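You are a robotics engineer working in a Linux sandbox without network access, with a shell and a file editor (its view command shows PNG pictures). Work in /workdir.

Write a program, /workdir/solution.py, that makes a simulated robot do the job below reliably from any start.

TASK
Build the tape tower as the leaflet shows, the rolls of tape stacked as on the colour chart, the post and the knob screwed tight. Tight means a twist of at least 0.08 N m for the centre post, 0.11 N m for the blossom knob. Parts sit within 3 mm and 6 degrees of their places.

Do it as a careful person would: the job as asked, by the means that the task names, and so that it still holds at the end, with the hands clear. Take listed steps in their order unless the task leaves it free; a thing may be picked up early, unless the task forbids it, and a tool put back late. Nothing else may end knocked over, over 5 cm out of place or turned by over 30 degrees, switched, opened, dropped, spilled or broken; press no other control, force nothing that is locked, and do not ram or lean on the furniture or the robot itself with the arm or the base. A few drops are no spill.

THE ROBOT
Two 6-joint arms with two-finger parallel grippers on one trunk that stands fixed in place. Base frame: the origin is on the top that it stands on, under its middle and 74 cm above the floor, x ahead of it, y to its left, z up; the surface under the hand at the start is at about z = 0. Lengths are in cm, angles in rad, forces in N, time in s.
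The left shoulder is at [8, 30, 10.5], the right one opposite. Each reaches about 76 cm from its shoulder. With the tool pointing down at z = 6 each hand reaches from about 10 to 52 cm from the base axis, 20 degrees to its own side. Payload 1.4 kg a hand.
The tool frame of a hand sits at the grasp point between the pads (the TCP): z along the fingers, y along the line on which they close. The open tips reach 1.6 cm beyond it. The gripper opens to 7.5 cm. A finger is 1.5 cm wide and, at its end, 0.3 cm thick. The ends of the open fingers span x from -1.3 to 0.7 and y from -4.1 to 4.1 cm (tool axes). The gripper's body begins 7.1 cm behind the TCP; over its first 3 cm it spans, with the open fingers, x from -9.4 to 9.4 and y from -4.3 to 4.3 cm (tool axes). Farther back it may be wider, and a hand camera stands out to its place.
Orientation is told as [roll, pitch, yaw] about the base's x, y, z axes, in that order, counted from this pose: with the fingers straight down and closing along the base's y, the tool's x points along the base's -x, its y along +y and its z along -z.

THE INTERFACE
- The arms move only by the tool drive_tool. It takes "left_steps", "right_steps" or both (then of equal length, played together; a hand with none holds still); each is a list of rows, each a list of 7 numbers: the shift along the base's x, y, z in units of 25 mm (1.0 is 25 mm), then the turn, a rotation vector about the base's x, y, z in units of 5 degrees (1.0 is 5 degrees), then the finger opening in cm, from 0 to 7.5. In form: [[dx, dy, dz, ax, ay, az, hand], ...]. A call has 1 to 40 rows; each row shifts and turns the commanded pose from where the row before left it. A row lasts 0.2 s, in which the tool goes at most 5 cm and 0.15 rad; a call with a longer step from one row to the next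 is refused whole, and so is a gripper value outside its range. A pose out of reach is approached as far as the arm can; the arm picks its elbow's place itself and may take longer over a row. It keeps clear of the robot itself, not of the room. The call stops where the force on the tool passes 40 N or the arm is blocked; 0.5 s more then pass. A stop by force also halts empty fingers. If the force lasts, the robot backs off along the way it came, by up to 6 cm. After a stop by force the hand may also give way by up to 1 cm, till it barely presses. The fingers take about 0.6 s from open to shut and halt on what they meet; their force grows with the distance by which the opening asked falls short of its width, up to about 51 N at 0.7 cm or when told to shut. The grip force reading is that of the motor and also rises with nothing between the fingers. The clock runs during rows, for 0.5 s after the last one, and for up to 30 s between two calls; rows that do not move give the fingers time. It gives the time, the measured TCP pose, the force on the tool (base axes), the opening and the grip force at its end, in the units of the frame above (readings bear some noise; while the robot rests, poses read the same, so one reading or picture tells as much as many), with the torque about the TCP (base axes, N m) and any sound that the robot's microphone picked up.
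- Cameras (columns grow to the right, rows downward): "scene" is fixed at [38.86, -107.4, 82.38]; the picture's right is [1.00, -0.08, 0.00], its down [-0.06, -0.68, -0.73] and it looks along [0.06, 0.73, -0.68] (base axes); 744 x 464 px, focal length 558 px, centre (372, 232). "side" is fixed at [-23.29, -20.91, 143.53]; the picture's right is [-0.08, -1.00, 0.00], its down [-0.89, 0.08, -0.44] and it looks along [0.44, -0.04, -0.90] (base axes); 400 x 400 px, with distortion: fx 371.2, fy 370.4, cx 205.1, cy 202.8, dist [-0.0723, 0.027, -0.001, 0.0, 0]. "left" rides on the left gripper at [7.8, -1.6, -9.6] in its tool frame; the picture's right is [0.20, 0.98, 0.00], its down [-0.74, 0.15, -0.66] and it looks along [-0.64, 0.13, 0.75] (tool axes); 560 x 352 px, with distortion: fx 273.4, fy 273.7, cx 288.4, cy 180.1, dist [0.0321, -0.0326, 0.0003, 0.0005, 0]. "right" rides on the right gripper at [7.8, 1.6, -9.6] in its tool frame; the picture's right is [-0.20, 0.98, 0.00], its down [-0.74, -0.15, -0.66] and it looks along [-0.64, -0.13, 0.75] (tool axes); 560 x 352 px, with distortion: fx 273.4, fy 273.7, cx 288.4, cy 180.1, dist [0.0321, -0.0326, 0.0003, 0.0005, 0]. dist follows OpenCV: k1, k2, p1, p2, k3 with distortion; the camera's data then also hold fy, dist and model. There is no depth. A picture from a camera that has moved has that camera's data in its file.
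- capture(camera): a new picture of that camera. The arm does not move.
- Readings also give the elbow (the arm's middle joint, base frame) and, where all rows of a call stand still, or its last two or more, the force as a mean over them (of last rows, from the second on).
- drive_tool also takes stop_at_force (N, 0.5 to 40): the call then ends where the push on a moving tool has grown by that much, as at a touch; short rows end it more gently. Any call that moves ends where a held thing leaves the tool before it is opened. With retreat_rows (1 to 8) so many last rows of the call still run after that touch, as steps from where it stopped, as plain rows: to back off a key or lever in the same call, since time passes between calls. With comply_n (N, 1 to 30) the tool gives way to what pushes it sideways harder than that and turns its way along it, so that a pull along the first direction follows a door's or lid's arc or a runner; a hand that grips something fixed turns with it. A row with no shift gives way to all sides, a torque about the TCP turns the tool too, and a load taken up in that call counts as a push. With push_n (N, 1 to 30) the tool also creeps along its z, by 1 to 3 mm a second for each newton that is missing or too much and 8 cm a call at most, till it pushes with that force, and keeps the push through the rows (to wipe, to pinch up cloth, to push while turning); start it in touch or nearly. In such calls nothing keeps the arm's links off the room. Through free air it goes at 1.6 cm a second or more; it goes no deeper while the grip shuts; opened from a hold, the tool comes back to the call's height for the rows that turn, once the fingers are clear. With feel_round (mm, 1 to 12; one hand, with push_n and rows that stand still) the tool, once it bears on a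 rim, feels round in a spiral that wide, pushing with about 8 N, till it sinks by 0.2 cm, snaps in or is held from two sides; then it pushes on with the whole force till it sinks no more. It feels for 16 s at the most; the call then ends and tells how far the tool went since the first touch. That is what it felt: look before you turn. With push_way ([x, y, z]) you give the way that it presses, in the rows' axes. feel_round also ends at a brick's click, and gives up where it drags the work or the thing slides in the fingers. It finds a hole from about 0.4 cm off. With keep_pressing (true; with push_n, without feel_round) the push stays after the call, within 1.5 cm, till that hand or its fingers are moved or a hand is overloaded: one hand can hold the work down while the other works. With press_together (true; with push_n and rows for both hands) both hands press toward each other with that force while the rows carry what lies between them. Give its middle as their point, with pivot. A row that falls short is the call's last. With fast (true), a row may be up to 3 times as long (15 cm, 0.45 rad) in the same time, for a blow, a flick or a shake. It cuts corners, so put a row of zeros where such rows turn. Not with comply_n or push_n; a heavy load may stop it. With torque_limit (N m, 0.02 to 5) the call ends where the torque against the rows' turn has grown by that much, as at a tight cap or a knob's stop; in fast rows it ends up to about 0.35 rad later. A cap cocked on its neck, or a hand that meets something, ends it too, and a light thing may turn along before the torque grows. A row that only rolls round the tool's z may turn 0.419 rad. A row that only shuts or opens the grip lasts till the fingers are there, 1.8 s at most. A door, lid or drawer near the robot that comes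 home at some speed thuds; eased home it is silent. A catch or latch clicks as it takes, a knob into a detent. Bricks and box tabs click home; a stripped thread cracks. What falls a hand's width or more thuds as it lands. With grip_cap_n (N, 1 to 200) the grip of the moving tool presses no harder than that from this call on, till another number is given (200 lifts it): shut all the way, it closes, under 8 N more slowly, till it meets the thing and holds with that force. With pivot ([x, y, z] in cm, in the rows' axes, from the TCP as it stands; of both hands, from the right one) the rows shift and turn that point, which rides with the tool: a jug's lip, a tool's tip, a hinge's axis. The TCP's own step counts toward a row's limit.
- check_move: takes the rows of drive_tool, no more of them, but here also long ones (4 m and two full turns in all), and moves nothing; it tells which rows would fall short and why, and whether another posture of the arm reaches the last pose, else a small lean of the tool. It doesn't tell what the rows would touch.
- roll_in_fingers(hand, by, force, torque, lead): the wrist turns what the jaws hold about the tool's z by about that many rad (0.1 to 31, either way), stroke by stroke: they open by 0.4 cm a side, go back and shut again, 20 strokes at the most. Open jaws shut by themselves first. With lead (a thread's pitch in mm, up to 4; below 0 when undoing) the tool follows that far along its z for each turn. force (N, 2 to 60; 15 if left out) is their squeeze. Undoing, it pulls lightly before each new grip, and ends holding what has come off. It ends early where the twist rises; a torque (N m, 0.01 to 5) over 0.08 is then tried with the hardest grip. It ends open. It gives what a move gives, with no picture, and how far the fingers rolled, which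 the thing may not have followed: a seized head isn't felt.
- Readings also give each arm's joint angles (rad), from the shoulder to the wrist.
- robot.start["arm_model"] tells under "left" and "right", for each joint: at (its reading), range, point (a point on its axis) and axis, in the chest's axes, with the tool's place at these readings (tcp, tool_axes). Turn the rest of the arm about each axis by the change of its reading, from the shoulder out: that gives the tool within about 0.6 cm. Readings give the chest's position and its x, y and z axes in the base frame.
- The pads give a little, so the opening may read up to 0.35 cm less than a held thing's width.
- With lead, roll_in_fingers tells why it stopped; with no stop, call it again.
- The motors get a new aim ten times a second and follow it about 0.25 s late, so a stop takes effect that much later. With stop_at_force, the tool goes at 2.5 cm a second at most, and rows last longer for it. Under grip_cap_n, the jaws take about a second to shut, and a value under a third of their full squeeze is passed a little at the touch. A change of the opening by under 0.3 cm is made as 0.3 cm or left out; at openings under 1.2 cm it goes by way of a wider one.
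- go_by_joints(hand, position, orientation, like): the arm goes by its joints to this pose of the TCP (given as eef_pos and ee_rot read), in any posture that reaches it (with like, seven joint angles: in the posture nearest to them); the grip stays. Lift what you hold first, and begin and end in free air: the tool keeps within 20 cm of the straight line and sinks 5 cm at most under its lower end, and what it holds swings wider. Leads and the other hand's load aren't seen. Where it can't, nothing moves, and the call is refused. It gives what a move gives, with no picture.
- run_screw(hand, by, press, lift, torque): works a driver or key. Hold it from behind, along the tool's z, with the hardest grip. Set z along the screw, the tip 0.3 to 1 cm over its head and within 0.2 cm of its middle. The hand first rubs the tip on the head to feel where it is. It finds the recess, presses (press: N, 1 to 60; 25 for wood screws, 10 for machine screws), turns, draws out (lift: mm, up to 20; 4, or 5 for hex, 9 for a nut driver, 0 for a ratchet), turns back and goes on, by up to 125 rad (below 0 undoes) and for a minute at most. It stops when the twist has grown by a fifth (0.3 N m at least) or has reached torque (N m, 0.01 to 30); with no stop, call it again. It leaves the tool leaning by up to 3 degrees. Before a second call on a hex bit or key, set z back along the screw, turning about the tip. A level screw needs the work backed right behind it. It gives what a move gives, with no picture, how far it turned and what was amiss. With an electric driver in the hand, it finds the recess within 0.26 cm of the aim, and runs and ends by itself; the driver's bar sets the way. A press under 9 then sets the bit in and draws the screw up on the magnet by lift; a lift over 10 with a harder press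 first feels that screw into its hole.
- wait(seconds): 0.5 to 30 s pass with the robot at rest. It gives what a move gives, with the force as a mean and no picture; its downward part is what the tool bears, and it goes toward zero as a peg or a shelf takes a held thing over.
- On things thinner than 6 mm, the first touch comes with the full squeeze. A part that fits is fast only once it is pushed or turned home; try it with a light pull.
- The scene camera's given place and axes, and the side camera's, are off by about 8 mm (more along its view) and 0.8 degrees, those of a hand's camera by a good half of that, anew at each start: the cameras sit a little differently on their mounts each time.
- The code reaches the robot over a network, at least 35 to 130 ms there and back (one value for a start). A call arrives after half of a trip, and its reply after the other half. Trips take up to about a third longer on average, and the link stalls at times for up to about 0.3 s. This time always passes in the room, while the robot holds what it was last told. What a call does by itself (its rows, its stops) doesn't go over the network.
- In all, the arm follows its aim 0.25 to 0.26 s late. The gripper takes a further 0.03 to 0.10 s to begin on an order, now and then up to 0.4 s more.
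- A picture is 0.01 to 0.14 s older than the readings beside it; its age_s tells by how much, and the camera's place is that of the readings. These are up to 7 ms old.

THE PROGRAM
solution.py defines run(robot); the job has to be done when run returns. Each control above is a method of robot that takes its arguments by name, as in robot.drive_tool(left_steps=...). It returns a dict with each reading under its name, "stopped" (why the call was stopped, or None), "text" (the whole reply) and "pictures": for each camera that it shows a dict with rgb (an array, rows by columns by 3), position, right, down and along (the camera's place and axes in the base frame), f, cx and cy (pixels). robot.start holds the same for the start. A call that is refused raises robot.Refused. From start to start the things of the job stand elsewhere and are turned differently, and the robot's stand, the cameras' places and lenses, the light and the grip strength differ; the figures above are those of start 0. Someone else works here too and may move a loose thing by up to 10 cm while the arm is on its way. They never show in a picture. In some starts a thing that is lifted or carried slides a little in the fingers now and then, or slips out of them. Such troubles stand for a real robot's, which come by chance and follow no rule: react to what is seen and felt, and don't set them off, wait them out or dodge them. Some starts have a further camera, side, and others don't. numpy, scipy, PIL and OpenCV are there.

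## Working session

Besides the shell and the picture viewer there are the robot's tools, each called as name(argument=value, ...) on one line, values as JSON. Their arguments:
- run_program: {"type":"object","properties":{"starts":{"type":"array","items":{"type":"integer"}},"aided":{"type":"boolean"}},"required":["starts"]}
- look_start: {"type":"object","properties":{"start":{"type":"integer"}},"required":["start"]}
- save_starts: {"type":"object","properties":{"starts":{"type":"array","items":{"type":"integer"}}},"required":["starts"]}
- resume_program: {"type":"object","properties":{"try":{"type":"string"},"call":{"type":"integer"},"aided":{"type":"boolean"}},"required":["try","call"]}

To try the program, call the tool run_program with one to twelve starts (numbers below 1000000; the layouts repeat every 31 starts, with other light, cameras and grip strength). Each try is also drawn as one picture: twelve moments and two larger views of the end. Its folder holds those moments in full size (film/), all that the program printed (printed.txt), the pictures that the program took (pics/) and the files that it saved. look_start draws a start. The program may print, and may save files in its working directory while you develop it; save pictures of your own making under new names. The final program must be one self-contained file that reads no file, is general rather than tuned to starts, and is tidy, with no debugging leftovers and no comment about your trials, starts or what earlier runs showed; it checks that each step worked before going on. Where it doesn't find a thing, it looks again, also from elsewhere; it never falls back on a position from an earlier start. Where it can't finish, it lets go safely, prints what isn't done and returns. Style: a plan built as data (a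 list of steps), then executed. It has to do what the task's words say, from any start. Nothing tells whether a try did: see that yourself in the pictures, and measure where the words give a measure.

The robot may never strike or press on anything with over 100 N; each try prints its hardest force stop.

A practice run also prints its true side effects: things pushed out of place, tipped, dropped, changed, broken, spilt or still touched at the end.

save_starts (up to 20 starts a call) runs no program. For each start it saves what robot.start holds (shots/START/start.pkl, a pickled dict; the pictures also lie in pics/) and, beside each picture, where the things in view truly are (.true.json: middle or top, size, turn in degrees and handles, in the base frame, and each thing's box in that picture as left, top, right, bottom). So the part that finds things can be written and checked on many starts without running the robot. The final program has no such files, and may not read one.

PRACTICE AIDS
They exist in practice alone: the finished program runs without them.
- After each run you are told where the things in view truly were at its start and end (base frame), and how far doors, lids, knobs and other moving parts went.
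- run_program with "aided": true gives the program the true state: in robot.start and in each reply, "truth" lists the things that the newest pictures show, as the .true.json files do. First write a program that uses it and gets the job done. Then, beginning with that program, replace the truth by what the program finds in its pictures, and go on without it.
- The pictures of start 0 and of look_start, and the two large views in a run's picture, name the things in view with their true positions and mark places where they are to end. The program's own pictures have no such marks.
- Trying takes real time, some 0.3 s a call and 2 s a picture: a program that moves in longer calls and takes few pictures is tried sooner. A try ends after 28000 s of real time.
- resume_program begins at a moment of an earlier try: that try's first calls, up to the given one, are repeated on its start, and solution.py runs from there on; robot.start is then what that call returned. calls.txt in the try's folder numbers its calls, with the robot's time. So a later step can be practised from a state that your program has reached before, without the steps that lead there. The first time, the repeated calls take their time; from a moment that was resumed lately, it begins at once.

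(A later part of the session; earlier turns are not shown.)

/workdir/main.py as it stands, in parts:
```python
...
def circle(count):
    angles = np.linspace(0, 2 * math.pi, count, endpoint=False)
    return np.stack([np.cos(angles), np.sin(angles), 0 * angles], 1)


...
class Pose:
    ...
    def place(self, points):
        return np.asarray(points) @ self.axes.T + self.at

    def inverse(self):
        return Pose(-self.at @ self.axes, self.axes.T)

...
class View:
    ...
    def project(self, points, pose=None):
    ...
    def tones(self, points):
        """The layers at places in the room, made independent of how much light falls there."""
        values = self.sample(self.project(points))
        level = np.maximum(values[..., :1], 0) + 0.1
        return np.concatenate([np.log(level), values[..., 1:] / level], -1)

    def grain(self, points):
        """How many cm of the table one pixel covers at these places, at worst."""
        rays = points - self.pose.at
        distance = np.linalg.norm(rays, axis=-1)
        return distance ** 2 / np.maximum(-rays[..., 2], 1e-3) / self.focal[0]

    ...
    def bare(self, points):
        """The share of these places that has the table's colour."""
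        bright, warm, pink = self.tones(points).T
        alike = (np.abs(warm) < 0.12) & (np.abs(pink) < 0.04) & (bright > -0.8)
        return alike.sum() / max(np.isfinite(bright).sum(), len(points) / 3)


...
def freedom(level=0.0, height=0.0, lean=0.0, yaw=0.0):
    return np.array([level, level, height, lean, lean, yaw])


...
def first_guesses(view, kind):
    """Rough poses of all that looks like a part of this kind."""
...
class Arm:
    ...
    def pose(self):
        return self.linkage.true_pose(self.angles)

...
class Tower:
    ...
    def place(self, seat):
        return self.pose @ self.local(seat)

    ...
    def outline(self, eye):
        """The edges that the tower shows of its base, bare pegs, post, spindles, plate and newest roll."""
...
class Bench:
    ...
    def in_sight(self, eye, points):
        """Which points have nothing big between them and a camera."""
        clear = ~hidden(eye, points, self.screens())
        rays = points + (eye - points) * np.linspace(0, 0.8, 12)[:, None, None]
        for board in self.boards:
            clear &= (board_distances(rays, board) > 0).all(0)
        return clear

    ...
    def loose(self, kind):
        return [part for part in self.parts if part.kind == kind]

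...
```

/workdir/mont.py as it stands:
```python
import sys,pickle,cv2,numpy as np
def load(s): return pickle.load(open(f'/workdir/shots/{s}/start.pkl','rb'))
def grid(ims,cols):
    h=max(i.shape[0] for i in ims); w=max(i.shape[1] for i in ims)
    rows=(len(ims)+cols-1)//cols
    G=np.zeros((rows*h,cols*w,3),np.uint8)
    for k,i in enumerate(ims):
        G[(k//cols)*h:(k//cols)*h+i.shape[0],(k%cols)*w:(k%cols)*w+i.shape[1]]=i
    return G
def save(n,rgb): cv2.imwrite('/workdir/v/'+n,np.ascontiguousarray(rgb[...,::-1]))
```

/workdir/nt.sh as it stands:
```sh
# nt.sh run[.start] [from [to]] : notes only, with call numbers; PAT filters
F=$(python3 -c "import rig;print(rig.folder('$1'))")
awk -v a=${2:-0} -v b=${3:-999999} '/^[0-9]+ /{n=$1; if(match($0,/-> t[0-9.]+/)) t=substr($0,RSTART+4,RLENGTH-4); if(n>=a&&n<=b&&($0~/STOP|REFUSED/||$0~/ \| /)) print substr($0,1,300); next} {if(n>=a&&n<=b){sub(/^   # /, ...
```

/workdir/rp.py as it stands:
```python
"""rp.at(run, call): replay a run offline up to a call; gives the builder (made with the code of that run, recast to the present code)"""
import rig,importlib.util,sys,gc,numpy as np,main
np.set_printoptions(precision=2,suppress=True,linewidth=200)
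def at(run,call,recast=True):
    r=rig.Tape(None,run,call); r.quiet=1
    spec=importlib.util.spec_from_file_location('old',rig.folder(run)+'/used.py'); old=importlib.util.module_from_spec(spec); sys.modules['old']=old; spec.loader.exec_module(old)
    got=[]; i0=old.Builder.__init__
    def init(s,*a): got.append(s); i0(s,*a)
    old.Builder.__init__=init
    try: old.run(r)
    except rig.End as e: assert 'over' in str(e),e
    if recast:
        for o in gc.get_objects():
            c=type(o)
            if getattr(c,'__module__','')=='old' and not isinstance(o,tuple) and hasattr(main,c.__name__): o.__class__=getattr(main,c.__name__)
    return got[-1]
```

```bash
cd /workdir && export OMP_NUM_THREADS=1 OPENBLAS_NUM_THREADS=1; cat > t36.py <<'EOF'
import rp,sys; from main import *
from mont import save,grid
def overlay(view,pose,outline,scale=2,box=None):
    im=cv2.resize(view.rgb.astype(np.uint8),None,fx=scale,fy=scale,interpolation=cv2.INTER_CUBIC)
    e=outline(pose.inverse().place(view.pose.at)); P=(view.project(pose.place(e.points))+.5)*scale-.5
    for x,y in P: cv2.circle(im,(int(x),int(y)),1,(0,0,255),-1)
    return im
if __name__=='__main__':
    B=rp.at(sys.argv[1],int(sys.argv[2])); v=B.eye.latest; b=B.bench; kind=sys.argv[3]
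    known=b.loose(kind); print([p.pose.at for p in known],[g.at for g in first_guesses(v,kind)])
    g=known[0].pose; L=KINDS[kind]
    print('sight',b.in_sight(v.pose.at,g.at[None]+UP),'bare',v.bare(g.at+np.concatenate([circle(24)*(L.radius+o) for o in (1.4,2.2)])),'grain',v.grain(g.at))
    reach=float(np.clip(0.9/v.grain(g.at),6,12)); ims=[overlay(v,g,L.outline)[:400,200:900]]
    for h in (0,.3):
        f=fit([v],g,L.outline,freedom(1,h,yaw=.3),(),(reach,5,2.5,2)); print(f.pose.at-g.at,(f.pose.yaw-g.yaw)/DEG,f[1:]); ims.append(overlay(v,f.pose,L.outline)[:400,200:900])
    print(np.nanmedian(v.tones(f.pose.place(L.skin)),0)); save('a.png',grid(ims[:3:2],2))
EOF
python3 t36.py 37.33 736 plate; NOT=' (low|drag) ' sh nt.sh 37.33 846 | grep -v 'hover False' | grep -v 'fetch plate.*45.\]' | head -24 | cut -c1-150
```

```text
[array([ 70.57, -25.4 ,  -0.  ])] [array([ 71.6, -26.2,   0. ])]
sight [ True] bare 1.0 grain 0.15668128899774686
[0.18 0.07 0.  ] -0.014096308856323988 (0.3333333333333333, 31)
[ 0.5   0.01 -0.32] -0.020010317517089423 (0.7311827956989247, 68)
[ 0.04 -0.04  0.19]
863 TROUBLE put the top plate on the part doesn't get there
867 overlook [39.94 -21.63 -.21] 105.8 .64 109
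912 hover True [-.16 -.06 0]
915 near [.63 -.23 -.33] .59 112 [.1 -.01 0] .63 62
921 hold [.03 .13 1.01]
922 aside [45. -42. .]
924 inhand [.25 -.12 .04] [2.3 .3 7.5] .26 22 [.35 .12 .22] [.4 .4 8.9] .54 45
936 fetch plate [45.53 -42.21 0] r 41 [-32.15 10.] 5.5 True
938 hover True [.47 -.47 -.12]
941 near [-.02 .03 .02] .65 124 [-.01 .01 .] .59 54
944 hold [-.13 .12 .76]
947 overlook [39.95 -21.68 -.13] 105.6 .60 92
947 inhand [.04 -.02 .01] [. -.3 -1.4] .47 36 [.03 -.01 .04] [-.3 -.1 -1.5] .50 38
949 tower [.02 .13 .01] .0 z -.12 .58 38
949 inhand [-.01 0 .01] [-.1 0 0] .57 43
951 tower [. . .01] .0 z -.11 .79 54
951 inhand [-.01 0 .01] [.1 -.1 -.1] .53 40
966 REST plate -.11 [. .]
969 tower [.02 . -.02] -.9 z -.13 .85 53
969 CONFIRM plate [. . 0] .1 .82 37
969 DONE put the top plate on
970 fetch knob [38.17 5.91 .] r 48 [48.16 15.] 5.85 True
972 hover True [-.01 .02 .05]
975 near [-.05 .01 .13] .38 49 [. . .] .00 0
```

View /workdir/v/a.png

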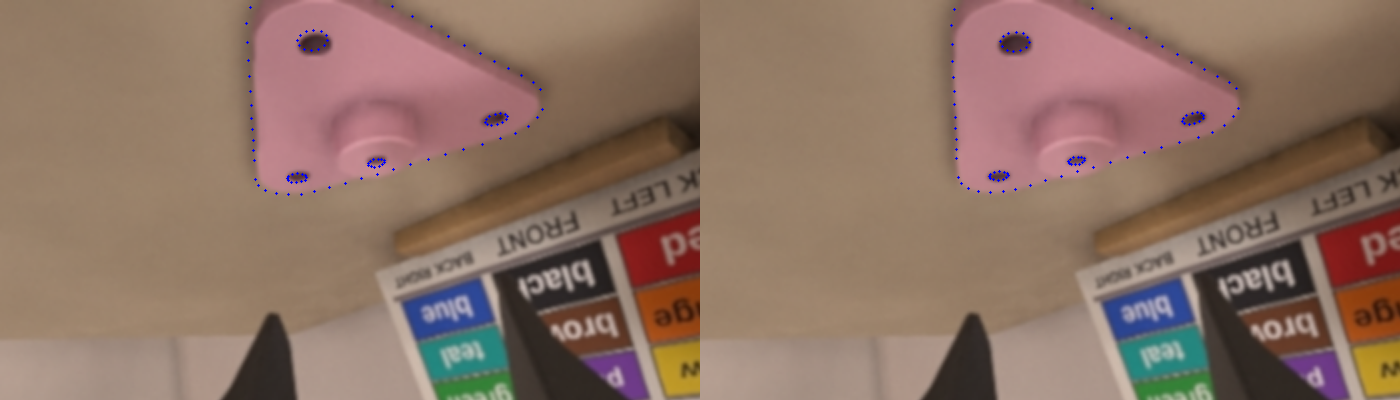

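```bash
cd /workdir && wc -l src/* && cat build.sh && cat src/p1_base.py src/p2_vision.py
```

```text
   250 src/p1_base.py
   510 src/p2_vision.py
   197 src/p3_arm.py
   169 src/p4_room.py
   243 src/p5_bench.py
   108 src/p6_look.py
   197 src/p7_plan.py
   425 src/p8_build.py
    74 src/p9_job.py
  2173 total
cd /workdir; cat src/p*.py > main.py; grep -v '#DBG' main.py > final.py
"""Builds the tape tower: centre post, spindles, rolls, top plate and blossom knob.

The arm nearest to the parts does the work. It first looks round with its hand
camera, which tells both where the parts are and how far its own readings are
off. It then works through a plan, looking before every grip and after every
step. Lengths are in cm, angles in rad, forces in N and twists in N m.
"""
import functools
import heapq
import itertools
import math
from collections import namedtuple
from dataclasses import dataclass, field

import cv2
import numpy as np
from scipy.optimize import least_squares, linear_sum_assignment
from scipy.spatial.transform import Rotation

note = lambda *a: None  #DBG
DEG = math.pi / 180
UP = np.array([0.0, 0.0, 1.0])
FINGERS_DOWN = np.diag([-1.0, 1.0, -1.0])
OPEN = 7.5

# Sizes of the parts.
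BASE_RADIUS, BASE_TOP = 7.8, 2.0
PEG_CIRCLE, PEG_RADIUS, PEG_TOP, STUD_TOP = 4.8, 0.47, 3.37, 3.37
POST_RADIUS, SHOULDER, ROD_TOP = 0.95, 6.7, 9.7
SPINDLE_RADIUS, PIN_TOP = 1.32, 7.5
ROLL_RADIUS, ROLL_CORE, ROLL_BORE, ROLL_HEIGHT = 2.04, 1.66, 1.5, 1.5
PLATE_THICKNESS, PLATE_CORNER, HUB_RADIUS, HUB_TOP = 0.5, 1.7, 1.45, 2.0
KNOB_RADIUS, KNOB_HEIGHT = 1.68, 2.05

# The colour chart: the stacks from the bottom up, in the order of the leaflet.
# Each names its peg; the pegs count anticlockwise, seen from above.
CHART = {
    "back left": (0, ("red", "orange", "yellow", "white")),
    "back right": (2, ("blue", "teal", "green", "grey")),
    "front": (1, ("black", "brown", "purple", "pink")),
}

# How each tape looks beside the table: brightness, warmth and pinkness.
TAPES = {
    "red": (-0.48, 0.68, 0.44), "orange": (-0.26, 0.92, -0.07), "yellow": (-0.06, 0.78, -0.37),
    "white": (0.31, -0.20, 0.02), "blue": (-0.41, -1.05, 0.15), "teal": (-0.27, -0.88, -0.35),
    "green": (-0.44, -0.27, -0.56), "grey": (-0.12, -0.20, 0.03), "black": (-0.85, -0.14, 0.02),
    "brown": (-0.52, 0.34, 0.06), "purple": (-0.27, -0.44, 0.55), "pink": (0.08, 0.00, 0.32),
}


class Trouble(Exception):
    """Something did not go as it should; the step may be tried again."""


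# ---------------------------------------------------------------- geometry

def turn(vector):
    return cv2.Rodrigues(np.asarray(vector, float))[0]


def turn_vector(matrix):
    return Rotation.from_matrix(matrix).as_rotvec()


def turn_x(angle):
    c, s = math.cos(angle), math.sin(angle)
    return np.array([[1, 0, 0], [0, c, -s], [0, s, c]])


def turn_y(angle):
    c, s = math.cos(angle), math.sin(angle)
    return np.array([[c, 0, s], [0, 1, 0], [-s, 0, c]])


def turn_z(angle):
    c, s = math.cos(angle), math.sin(angle)
    return np.array([[c, -s, 0], [s, c, 0], [0, 0, 1]])


def squared(matrix):
    u, _, v = np.linalg.svd(matrix)
    return u @ v


def heading(angle):
    return np.array([math.cos(angle), math.sin(angle), 0.0])


def bearing(vector):
    return math.atan2(vector[1], vector[0])


def wrapped(angle, period=2 * math.pi):
    return (angle + period / 2) % period - period / 2


def length(vector):
    return float(np.linalg.norm(vector))


def apart(a, b):
    """Distance between two places, seen from above."""
    return math.hypot(a[0] - b[0], a[1] - b[1])


def circle(count):
    angles = np.linspace(0, 2 * math.pi, count, endpoint=False)
    return np.stack([np.cos(angles), np.sin(angles), 0 * angles], 1)


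def tool_axes(yaw, tilt, roll=0.0):
    """Fingers pointing down, leaned by tilt toward the bearing yaw, then rolled."""
    return turn_z(yaw) @ turn_y(-tilt) @ FINGERS_DOWN @ turn_z(roll)


class Pose:
    """A place and three axes (the columns of a matrix)."""

    def __init__(self, at=(0, 0, 0), axes=None):
        self.at = np.array(at, float)
        self.axes = np.eye(3) if axes is None else axes

    def __matmul__(self, other):
        return Pose(self.place(other.at), self.axes @ other.axes)

    def place(self, points):
        return np.asarray(points) @ self.axes.T + self.at

    def inverse(self):
        return Pose(-self.at @ self.axes, self.axes.T)

    def shifted(self, shift):
        return Pose(self.at + shift, self.axes)

    def turned(self, vector, pivot=None):
        pivot = self.at if pivot is None else pivot
        matrix = turn(vector)
        return Pose(pivot + matrix @ (self.at - pivot), matrix @ self.axes)

    def to(self, other):
        """The shift and the turn that lead to another pose."""
        return other.at - self.at, turn_vector(other.axes @ self.axes.T)

    @property
    def yaw(self):
        return bearing(self.axes[:, 0])

    @property
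    def lean(self):
        return math.acos(np.clip(self.axes[2, 2], -1, 1))


def upright(at, yaw=0.0):
    return Pose(at, turn_z(yaw))


def straight(start, end, step=1.0):
    """Poses along the straight way from one pose to another, without the first."""
    shift, spin = start.to(end)
    count = max(1, math.ceil(max(length(shift) / step, length(spin) / (0.04 * step))))
    return [start.turned(spin * k / count).shifted(shift * k / count) for k in range(1, count + 1)]


# -------------------------------------------------------------- kinematics

class Linkage:
    """Closed-form kinematics of one arm, with the errors of its readings.

    errors: zero offsets of joints 2 to 6, sag of joints 2 to 4 under the arm's
    weight, two tilts of the foot and its height.
    """

    ERROR_SPREAD = np.array([1.5 * DEG, 1.5 * DEG, 3 * DEG, 3 * DEG, 4 * DEG,
                             0.5 * DEG, 0.5 * DEG, 0.5 * DEG, 1.5 * DEG, 1.5 * DEG, 0.6])

    def __init__(self, model, chest):
        joints = [k for k, (low, high) in enumerate(model["range"]) if high > low]
        points = np.array(model["point"])[joints] + chest
        axes = np.array(model["axis"])[joints]
        tool = Pose(np.array(model["tcp"]) + chest, squared(np.array(model["tool_axes"]).T))
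        wrist = points[4] + axes[4] * ((points[5] - points[4]) @ axes[4])
        self.foot = points[0] * [1, 1, 0]
        self.shoulder = (apart(points[1], points[0]), points[1][2])
        self.links = [length(b - a) for a, b in zip(points[1:4], [points[2], points[3], wrist])]
        self.hand = (tool.at - wrist) @ tool.axes
        self.errors = np.zeros(len(self.ERROR_SPREAD))
        now = self.angles(tool)
        side, frame = heading(now[0] + 90 * DEG), turn_z(now[0]) @ turn_y(now[1:4].sum())
        sense = np.sign((axes * [UP, side, side, side, frame[:, 0], tool.axes[:, 2]]).sum(1))
        room = np.array(model["range"])[joints] - np.array(model["at"])[joints, None]
        self.limits = np.sort(now[:, None] + sense[:, None] * room)

    def angles(self, tool):
        """Joint angles of the ideal arm for a tool pose; None where it is too far."""
        upper, fore, neck = self.links
        wrist = tool.at - tool.axes @ self.hand - self.foot
        swing = bearing(wrist)
        local = turn_z(-swing) @ tool.axes
        pitch = math.atan2(local[0, 2], local[2, 2]) % (2 * math.pi)
        out = math.hypot(wrist[0], wrist[1]) - self.shoulder[0] - neck * math.sin(pitch)
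        up = wrist[2] - self.shoulder[1] - neck * math.cos(pitch)
        cosine = (out ** 2 + up ** 2 - upper ** 2 - fore ** 2) / (2 * upper * fore)
        if abs(cosine) > 1.02:
            return None
        elbow = math.acos(np.clip(cosine, -1, 1))
        lift = math.atan2(out, up) - math.atan2(fore * math.sin(elbow), upper + fore * math.cos(elbow))
        return np.array([swing, lift, elbow, pitch - lift - elbow,
                         -math.asin(np.clip(local[1, 2], -1, 1)), math.atan2(local[1, 0], local[1, 1])])

    def chain(self, angles):
        """Shoulder, elbow, end of the forearm and wrist of the ideal arm."""
        out = heading(angles[0])
        points = [self.foot + out * self.shoulder[0] + UP * self.shoulder[1]]
        for link, pitch in zip(self.links, np.cumsum(angles[1:4])):
            points.append(points[-1] + link * (out * math.sin(pitch) + UP * math.cos(pitch)))
        return points

    def tool(self, angles):
        axes = turn_z(angles[0]) @ turn_y(angles[1:4].sum()) @ turn_x(angles[4]) @ turn_z(angles[5])
        return Pose(self.chain(angles)[-1] + axes @ self.hand, axes)

    def _offsets(self, angles, errors):
        levers = np.sin(np.cumsum(angles[1:4]))
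        loads = np.array([levers @ [1.0, 0.7, 0.3], levers @ [0, 0.7, 0.3], levers[2]])
        return np.r_[0, errors[:3] + errors[5:8] * loads, errors[3:5]]

    def _footing(self, errors):
        return Pose().turned([errors[8], errors[9], 0], self.foot).shifted(UP * errors[10])

    def true_pose(self, angles, errors=None):
        """Where the tool truly is when the joints read these angles."""
        errors = self.errors if errors is None else errors
        return self._footing(errors) @ self.tool(angles + self._offsets(angles, errors))

    def solve(self, tool, margin=2 * DEG):
        """The joint readings that truly bring the tool to a pose; None if out of range."""
        angles = self.angles(self._footing(self.errors).inverse() @ tool)
        if angles is None:
            return None
        angles = angles - self._offsets(angles, self.errors)
        inside = (angles > self.limits[:, 0] + margin) & (angles < self.limits[:, 1] - margin)
        return angles if inside.all() and angles[2] > 4 * DEG + margin else None

    def posture(self, tool):
        """The same, with the tool leaned a little where the joints' ranges ask for that."""
        sideways = heading(bearing(tool.at - self.foot) - 90 * DEG)
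        tries = (self.solve(tool.turned(sideways * lean * DEG), 0.3 * DEG) for lean in sorted(range(-8, 17), key=abs))
        return next((angles for angles in tries if angles is not None), None)


# ------------------------------------------------------------------ vision

# A picture is split into three layers, all of which count from the table's own
# colour: brightness, warmth (red over blue) and pinkness (both over green).
BRIGHT, WARM, PINK = np.eye(3)
CARD = np.array([0.22, -0.1, 0.0])  # the layers of a roll's core
TIP = np.array([0.55, 0.1, 1.35])  # the fingertip's corner that faces the camera
Edges = namedtuple("Edges", "points along outward colour")
Fit = namedtuple("Fit", "pose share count")


def finger_pieces(opening):
    """Convex pieces, in tool axes, that cover both fingers and their rail."""
    half = opening / 2
    sections = [(1.55, -0.7, 0.3), (-1.4, -2.8, 0.75), (-4.7, -5.2, 2.7), (-7.0, -8.0, 2.7)]
    corners = [[(x, half + y, z) for x in (0.6, back) for y in (0, thick)] for z, back, thick in sections]
    pieces = [np.array(a + b) * [1, side, 1] for a, b in zip(corners, corners[1:]) for side in (-1, 1)]
    rail = itertools.product((0.6, -9.0), (-half - 2.6, half + 2.6), (-6.3, -8.5))
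    return pieces + [np.array(list(rail))]


class View:
    """A picture, and the pose that its camera is taken to have had."""

    def __init__(self, picture):
        self.rgb = cv2.GaussianBlur(picture["rgb"].astype(np.float32), (0, 0), 0.6)
        self.focal = np.array([picture["f"], picture.get("fy", picture["f"])])
        self.centre = np.array([picture["cx"], picture["cy"]]) - 0.5
        self.dist = np.array(picture.get("dist", np.zeros(5)), float)
        axes = squared(np.stack([picture["right"], picture["down"], picture["along"]], 1))
        self.given = self.pose = Pose(picture["position"], axes)
        self.angles = None
        self.opening = 0.0
        self.layers = None

    def develop(self, table, blind=()):
        """Work out the layers; blind lists convex bodies (camera axes) to leave out."""
        r, g, b = np.moveaxis(self.rgb / np.float32(table), 2, 0)
        self.layers = np.stack([(r + g + b) / 3, r - b, (r + b) / 2 - g], 2)
        mask = np.zeros(r.shape, np.uint8)
        for body in blind:
            cv2.fillConvexPoly(mask, cv2.convexHull(self.project(body, Pose()).round().astype(np.int32)), 1)
        self.layers[cv2.dilate(mask, np.ones((5, 5), np.uint8)) > 0] = np.nan

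    def project(self, points, pose=None):
        pose = pose or self.pose
        local = (points - pose.at) @ pose.axes
        depth = np.maximum(local[..., 2], 1e-3)
        x, y = local[..., 0] / depth, local[..., 1] / depth
        k1, k2, p1, p2 = self.dist[:4]
        rr = np.minimum(x * x + y * y, 2.0)
        gain = 1 + rr * (k1 + k2 * rr)
        bent = [x * gain + 2 * p1 * x * y + p2 * (rr + 2 * x * x),
                y * gain + 2 * p2 * x * y + p1 * (rr + 2 * y * y)]
        return np.clip(np.stack(bent, -1) * self.focal + self.centre, -5000, 5000)

    def sample(self, pixels, image=None):
        """Values at these pixels; NaN outside the picture and behind the fingers."""
        image = self.layers if image is None else image
        flat = pixels.reshape(-1, 2).astype(np.float32)
        grid = np.pad(flat, ((0, 512 - len(flat) % 512), (0, 0))).reshape(-1, 512, 2)
        values = cv2.remap(image, grid, None, cv2.INTER_LINEAR,
                           borderMode=cv2.BORDER_CONSTANT, borderValue=[np.nan] * 4)
        return values.reshape(-1, *image.shape[2:])[:len(flat)].reshape(pixels.shape[:-1] + image.shape[2:])

    def tones(self, points):
        """The layers at places in the room, made independent of how much light falls there."""
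        values = self.sample(self.project(points))
        level = np.maximum(values[..., :1], 0) + 0.1
        return np.concatenate([np.log(level), values[..., 1:] / level], -1)

    def grain(self, points):
        """How many cm of the table one pixel covers at these places, at worst."""
        rays = points - self.pose.at
        distance = np.linalg.norm(rays, axis=-1)
        return distance ** 2 / np.maximum(-rays[..., 2], 1e-3) / self.focal[0]

    def sees(self, points):
        return np.isfinite(self.sample(self.project(np.asarray(points, float)))[..., 0])

    def bare(self, points):
        """The share of these places that has the table's colour."""
        bright, warm, pink = self.tones(points).T
        alike = (np.abs(warm) < 0.12) & (np.abs(pink) < 0.04) & (bright > -0.8)
        return alike.sum() / max(np.isfinite(bright).sum(), len(points) / 3)


# Outlines. Each gives the edges of a part, in its own axes, as seen from a place.
# The colour of an edge is the mix of layers that is higher on its inner side.

def rim(eye, radius, height, colour, half=0, at=(0, 0, 0), count=32):
    """A level circle; half = 1 keeps the side near the eye, -1 the far side."""
    outward, toward = circle(count), (eye - at) * [1, 1, 0]
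    if half:
        outward = outward[half * (outward @ toward - radius) > 0.12 * length(toward)]
    return Edges(at + outward * radius + UP * height, np.cross(UP, outward), outward,
< truncated lines 360-501 >
....project(placed)
                slope = np.stack([((view.project(placed + 1e-3 * axis) - pixels) * normal).sum(1) / 1e-3
                                  for axis in np.eye(3)], 1)
                slopes.append(np.c_[slope, np.cross(placed - pose.at, slope)])
                misses.append(((found - pixels) * normal).sum(1))
            slopes, misses = np.concatenate(slopes), np.concatenate(misses)
            weights = 1 / (1 + (misses / scale) ** 2) ** 2
            step = np.linalg.solve(slopes.T @ (slopes * weights[:, None]) + stiffness,
                                   slopes.T @ (weights * misses) + stiffness @ np.concatenate(pose.to(prior)))
            pose = pose.turned(step[3:]).shifted(step[:3])
    count = int((np.abs(misses) < 0.9).sum())
    return Fit(pose, count / max(seen, 1), count)


def freedom(level=0.0, height=0.0, lean=0.0, yaw=0.0):
    return np.array([level, level, height, lean, lean, yaw])


# Finding parts. Every place on the table is scored by how much it looks like a part.

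def table_grid(view, step, height, coarsest):
    """A level grid round the camera's footprint, and which of its points show well."""
    x, y = np.meshgrid(np.arange(-16, 96, step), np.arange(-100, 100, step), indexing="ij")
    points = np.stack([x, y, np.full(x.shape, height)], -1)
    rough = points[::8, ::8]
    shown = view.sees(rough) & (view.grain(rough) < coarsest)
    if not shown.any():
        return points[:8, :8], np.zeros((8, 8), bool)
    rows, columns = (np.flatnonzero(shown.any(axis)) * 8 for axis in (1, 0))
    points = points[max(rows[0] - 16, 0):rows[-1] + 16, max(columns[0] - 16, 0):columns[-1] + 16]
    return points, view.grain(points) < coarsest


def peaks(score, least, width):
    highest = cv2.dilate(score, np.ones((width, width), np.uint8))
    found = sorted(zip(*np.nonzero((score >= highest) & (score > least))), key=lambda k: -score[k])
    return found[:40]


def ring_places(view):
    """Places where a bright card core rings a darker hole."""
    step = 0.14
    points, good = table_grid(view, step, ROLL_HEIGHT, 0.6)
    bright = np.ascontiguousarray(view.tones(points)[..., 0], np.float32)
    dy, dx = (np.nan_to_num(cv2.Sobel(bright, cv2.CV_32F, *order)) / (8 * step) for order in ((1, 0), (0, 1)))
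    score = np.zeros(bright.shape, np.float32)
    for x, y, _ in circle(16):
        rise = np.clip((dx * x + dy * y - 0.7 * np.abs(dx * y - dy * x)) / 0.7, 0, 1).astype(np.float32)
        moves = (np.float32([[1, 0, -r * y / step], [0, 1, -r * x / step]]) for r in (1.2, 1.35, 1.5, 1.65))
        score += np.maximum.reduce([cv2.warpAffine(rise, move, rise.shape[::-1]) for move in moves]) / 16
    return [points[k] * [1, 1, 0] for k in peaks(cv2.GaussianBlur(score, (0, 0), 1) * good, 0.42, 19)]


def contrast_places(view, pairs, gate, step=0.3, least=0.45):
    """Places where pairs of points differ in colour as a part's would.

    Points are (toward the camera, sideways, up). A pair is (inner, outer, colour);
    gate, if given, is (height, colour), which must be above 1 at the part's middle.
    """
    points, good = table_grid(view, step, 0.0, 0.6)
    if gate:
        good &= np.nan_to_num(view.tones(points + UP * gate[0]) @ gate[1]) > 1
    places = points[good]
    toward = (view.pose.at - places) * [1, 1, 0]
    toward /= np.linalg.norm(toward, axis=1, keepdims=True) + 1e-9
    frames = np.stack([toward, np.cross(UP, toward), np.tile(UP, (len(places), 1))], 1)
    score = np.zeros(good.shape, np.float32)
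    for inner, outer, colour in pairs:
        difference = view.tones(places + inner @ frames) - view.tones(places + outer @ frames)
        score[good] += np.clip(np.nan_to_num(difference @ colour), -0.5, 1) / len(pairs)
    return [points[k] for k in peaks(cv2.GaussianBlur(score, (0, 0), 0.7), least, int(2.4 / step) | 1)]


def column_pairs(radius, colour):
    pairs = [((0, side * (radius - 0.35), z), (0, side * (radius + 0.45), z))
             for side in (-1, 1) for z in (0.7, 2.0, 3.3, 4.6, 5.9)]
    pairs += [((radius, y, 0.7), (radius + 0.7, y, 0)) for y in (-0.4, 0, 0.4)]
    pairs += [((radius, y, 5.7), (-radius - 0.5, 1.6 * y, 7.2)) for y in (-0.5, 0.5)]
    return [(np.array(a), np.array(b), colour) for a, b in pairs]


def disc_pairs(inner, outer, colour, count=12):
    """Pairs between two level circles, each given as (radius, height)."""
    return [(way * inner[0] + UP * inner[1], way * outer[0] + UP * outer[1], colour) for way in circle(count)]


def best_yaw(view, at, radius, height, colour, count=3):
    """The yaw at which so many marks on a circle show the most of a colour."""
    ring = circle(30 * count)
    tones = np.stack([view.tones(at + ring * radius * share + UP * height) @ colour for share in (0.94, 1, 1.06)])
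    tones = np.where(np.isfinite(tones), tones, np.nanmedian(np.r_[tones.ravel(), 0]))
    folded = tones.sum(0).reshape(count, 30).sum(0)
    return bearing(ring[np.argmax(sum(np.roll(folded, k) * (6 - abs(k)) for k in range(-5, 6)))])


def knob_yaw(view, at):
    return wrapped(best_yaw(view, at, 1.2, KNOB_HEIGHT, WARM - BRIGHT, 5) + 36 * DEG, 72 * DEG)


def first_guesses(view, kind):
    """Rough poses of all that looks like a part of this kind."""
    if kind == "roll":
        return [upright(at) for at in ring_places(view)]
    if kind == "spindle":
        return [upright(at) for at in contrast_places(view, column_pairs(SPINDLE_RADIUS, WARM / 0.2), (3.3, WARM / 0.08))]
    if kind == "post":
        return [upright(at) for at in contrast_places(view, column_pairs(POST_RADIUS, WARM / 0.5), (3.3, WARM / 0.35), 0.25)]
    if kind == "knob":
        pairs = (disc_pairs((0.1, KNOB_HEIGHT), (0.85, KNOB_HEIGHT), PINK / 0.15 - BRIGHT)
                 + disc_pairs((0.9, KNOB_HEIGHT), (2.5, 1.0), BRIGHT / 0.5 - WARM / 0.25))
        return [upright(at, knob_yaw(view, at))
                for at in contrast_places(view, pairs, (KNOB_HEIGHT, PINK / 0.05), 0.15, 0.6)]
    if kind == "plate":
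        pairs = disc_pairs((3.2, PLATE_THICKNESS), (7.3, 0.3), PINK / 0.15, 18)
        return [upright(at, best_yaw(view, at, 5.5, PLATE_THICKNESS, PINK))
                for at in contrast_places(view, pairs, (PLATE_THICKNESS, PINK / 0.08))]
    pairs = disc_pairs((BASE_RADIUS - 0.7, BASE_TOP), (BASE_RADIUS + 1.3, 1.0), BRIGHT / 1.5 - WARM / 0.16, 24)
    return [upright(at, best_yaw(view, at, PEG_CIRCLE, BASE_TOP + 0.7, WARM))
            for at in contrast_places(view, pairs, None, 0.6, 0.35)]


def tape_tone(view, pose):
    """The colour of a roll's tape, as layers counted from the table round it."""
    top = pose.place(circle(36) * 1.86 + UP * ROLL_HEIGHT)
    round_it = np.concatenate([circle(24) * radius for radius in (3.4, 4.2)]) + pose.at * [1, 1, 0]
    tape, table = (view.sample(view.project(points), view.rgb)[view.sees(points)] for points in (top, round_it))
    if len(tape) < 8 or len(table) < 8:
        return None
    r, g, b = np.log((np.median(tape, 0) + 12) / (np.median(table, 0) + 12))
    return np.array([(r + g + b) / 3, r - b, (r + b) / 2 - g])


def tape_mismatch(tone, colour):
    """How unlike a tape this tone is; blur and the camera may make it paler or deeper."""
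    tone, tape = tone * [1, 1, 1.5], np.array(TAPES[colour]) * [1, 1, 1.5]
    return length(tone - tape * np.clip(tone @ tape / (tape @ tape), 0.6, 1.25))


# What is known of each kind of part. columns are upright cylinders (x, y, radius, foot, top)
# that make up its shape; at its skin points it shows a warmth and a pinkness within limits;
# after a turn by period it looks the same.
Kind = namedtuple("Kind", "count radius columns outline period skin warmth pinkness")
SHAFT = np.linspace(0.8, 5.8, 12)[:, None] * UP
KINDS = {
    "base": Kind(1, BASE_RADIUS, [(0, 0, BASE_RADIUS, 0, BASE_TOP), (0, 0, 0.3, 0, STUD_TOP)]
                 + [(*peg_place(k)[:2], PEG_RADIUS, 0, PEG_TOP) for k in range(3)],
                 base_outline, 120 * DEG, circle(24) * 7.3 + UP * BASE_TOP, (-0.4, -0.07), (-0.03, 0.09)),
    "plate": Kind(1, 6.0, [(0, 0, 4.1, 0, PLATE_THICKNESS), (0, 0, HUB_RADIUS, 0, HUB_TOP)]
                  + [(*peg_place(k)[:2] * out, 4.1 - 2.4 * out, 0, PLATE_THICKNESS) for k in range(3) for out in (0.6, 1)],
                  plate_outline, 120 * DEG, circle(18) * 2.7 + UP * PLATE_THICKNESS, (-0.25, 0.25), (0.09, 0.35)),
    "post": Kind(1, POST_RADIUS, [(0, 0, POST_RADIUS, 0, SHOULDER), (0, 0, 0.3, SHOULDER, ROD_TOP)],
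                 post_outline, None, SHAFT, (0.52, 1.1), (-0.22, -0.03)),
    "spindle": Kind(3, SPINDLE_RADIUS, [(0, 0, SPINDLE_RADIUS, 0, SHOULDER), (0, 0, 0.35, SHOULDER, PIN_TOP)],
                    spindle_outline, None, SHAFT, (0.12, 0.6), (-0.11, 0.02)),
    "knob": Kind(1, KNOB_RADIUS, [(0, 0, KNOB_RADIUS, 0, KNOB_HEIGHT)],
                 knob_outline, 72 * DEG, circle(12) * 0.8 + UP * KNOB_HEIGHT, (-0.35, -0.04), (-0.02, 0.12)),
    "roll": Kind(12, ROLL_RADIUS, [(0, 0, ROLL_RADIUS, 0, ROLL_HEIGHT)],
                 ring_outline, None, circle(24) * 1.8 + UP * ROLL_HEIGHT, (-2, 2), (-2, 2)),
}
Sighting = namedtuple("Sighting", "pose weight tone")


def outline_of(kind, tone=None):
    return KINDS[kind].outline if tone is None else functools.partial(roll_outline, tone=tone)


def sighting(view, kind, guess, posts=()):
    """A part fitted near a guess; None unless it looks like one that lies on the table."""
    looks, tone = KINDS[kind], None
    if view.bare(guess.at + np.concatenate([circle(24) * (looks.radius + out) for out in (1.4, 2.2)])) < 0.25:
        return None
    reach = float(np.clip(0.9 / view.grain(guess.at), 6, 12))
    height = 0.3 * (view.grain(guess.at) < 0.11)
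    found = fit([view], guess, looks.outline, freedom(1, height, yaw=0.3 if looks.period else 0), posts, (reach, 5, 2.5, 2))
    if kind == "roll":
        tone = tape_tone(view, found.pose)
        if tone is None:
            return None
        found = fit([view], found.pose, outline_of(kind, tone), freedom(0.5, height), posts, (2.5, 2))
    skin = view.tones(found.pose.place(looks.skin))
    skin = skin[np.isfinite(skin[:, 0])]
    if found.share < (0.42 if kind == "base" else 0.5) or found.count < 20 or len(skin) < 4:
        return None
    _, warmth, pinkness = np.median(skin, 0)
    if not (looks.warmth[0] < warmth < looks.warmth[1] and looks.pinkness[0] < pinkness < looks.pinkness[1]):
        return None
    return Sighting(found.pose, found.count * found.share / view.grain(found.pose.at) ** 2, tone)


# The leaflet and the chart lean back behind the parts. Each is known by marks:
# places on it and next to it, with weights for paper, print, warmth and pinkness.
Board = namedtuple("Board", "pose width height lean marks")


def on_board(lean, side, up):
    return np.array([up * math.sin(lean), side, up * math.cos(lean)])


def leaflet_board():
    lean, marks = 30 * DEG, []
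    for side in np.linspace(-20.3, 20.3, 9):
        marks += [(on_board(lean, side, 0.8), (1, 0, 0, 0)), (np.array([-1.6, side, 0]), (-1, 0, 0, 0))]
        marks += [(on_board(lean, side, up), (0, 1, 0, 0)) for up in (5, 12)]
    for sense, up in itertools.product((-1, 1), (1.5, 4, 7)):
        marks += [(on_board(lean, sense * side, up), (sign, sign, 0, 0)) for side, sign in ((20.3, 0.7), (22.4, -0.7))]
    return Board(None, 42.0, 30.0, lean, marks)


def chart_board():
    lean, marks = 20 * DEG, []
    for peg, colours in CHART.values():
        for up, colour in zip((5.3, 8.4, 11.5), colours):
            hue = np.array(TAPES[colour][1:])
            weights = (-1, 0, *(hue / length(hue) / 0.6 * (length(hue) > 0.3)))
            marks += [(on_board(lean, 7.4 * (1 - peg) + across, up + along), weights)
                      for across, along in ((-2.7, -0.9), (2.7, -0.9), (0, 1.1))]
    marks += [(on_board(lean, side, up), (1, 0, 0, 0)) for side in (-11.4, 11.4) for up in (2.3, 5.3, 8.4)]
    marks += [(on_board(lean, side, up), (sign, 0, 0, 0))
              for side in (-8, -3.7, 3.7, 8) for up, sign in ((0.6, -1), (1.8, 1), (3.1, 1))]
    return Board(None, 24.0, 19.3, lean, marks)


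def paper_layers(view):
    """Where a picture shows paper, and printed paper; then its warmth and pinkness."""
    level = np.maximum(view.layers[..., 0], 0) + 0.1
    warm, pink = view.layers[..., 1] / level, view.layers[..., 2] / level
    paper = np.clip((-warm - 0.02) / 0.06, 0, 1) * (level > 0.7) * (np.abs(pink) < 0.08) * (warm > -0.35)
    square = np.ones((5, 5), np.uint8)
    ink = cv2.morphologyEx(np.nan_to_num(np.log(level)), cv2.MORPH_BLACKHAT, square) > 0.12
    ink &= cv2.dilate(np.isnan(level).astype(np.uint8), square) == 0
    printed = np.clip(cv2.GaussianBlur(np.float32(ink), (0, 0), 9) / 0.04, 0, 1)
    return np.stack([paper, printed * paper, warm, pink], 2).astype(np.float32)


def find_board(views, board, frame):
    """The board with its pose, sought behind the origin of a frame; None if it doesn't show."""
    points, weights = map(np.array, zip(*board.marks))
    images = [paper_layers(view) for view in views]

    def score(places):
        values = np.array([np.clip((view.sample(view.project(places), image) * weights).sum(-1), -1, 1)
                           for view, image in zip(views, images)])
        return (np.nansum(values, 0) / (np.isfinite(values).sum(0) + 0.5)).mean(1)

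    poses = np.array(list(itertools.product(np.arange(12, 40, 1.5), np.arange(-54, 55, 2.5), np.arange(-32, 33, 8) * DEG)))
    changes = np.array(list(itertools.product((-1, 0, 1), (-1.5, 0, 1.5), (-4 * DEG, 0, 4 * DEG))))
    for step in (1.0, 0.7, 0.4, 0.2, 0.0):
        cos, sin = np.cos(poses[:, 2:]), np.sin(poses[:, 2:])
        places = frame.place(np.stack([poses[:, :1] + cos * points[:, 0] - sin * points[:, 1],
                                       poses[:, 1:2] + sin * points[:, 0] + cos * points[:, 1],
                                       0 * cos + points[:, 2]], -1))
        scores = np.concatenate([score(batch) for batch in np.array_split(places, 1 + len(places) // 500)])
        best = poses[np.argsort(-scores)[:12]]
        poses = (best[:, None] + step * changes).reshape(-1, 3)
    back, left, yaw = best[0]
    return board._replace(pose=frame @ upright([back, left, 0], yaw)) if scores.max() > 0.22 else None


def fingertips(views):
    """Pixels of the two open fingertips, which stay put while the background changes."""
    grey = np.percentile([view.rgb.mean(2) for view in views], 70, axis=0).astype(np.float32)
    rows, columns = grey.shape
    fine = cv2.resize(grey, None, fx=4, fy=4, interpolation=cv2.INTER_CUBIC)
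    dark = fine < (np.percentile(grey[rows // 2:], 20) + np.median(grey[rows // 4:rows // 2])) / 2
    _, labels = cv2.connectedComponents(dark.astype(np.uint8))
    y, x = np.nonzero(np.isin(labels, labels[-8][dark[-8]]))
    tips = []
    for side in (x < 2 * columns + 40, x >= 2 * columns + 40):
        top = y[side].min()
        tips.append((x[side & (y <= top + 6)].mean(), top - 0.5))
    return (np.array(tips) + 0.5) / 4 - 0.5
```

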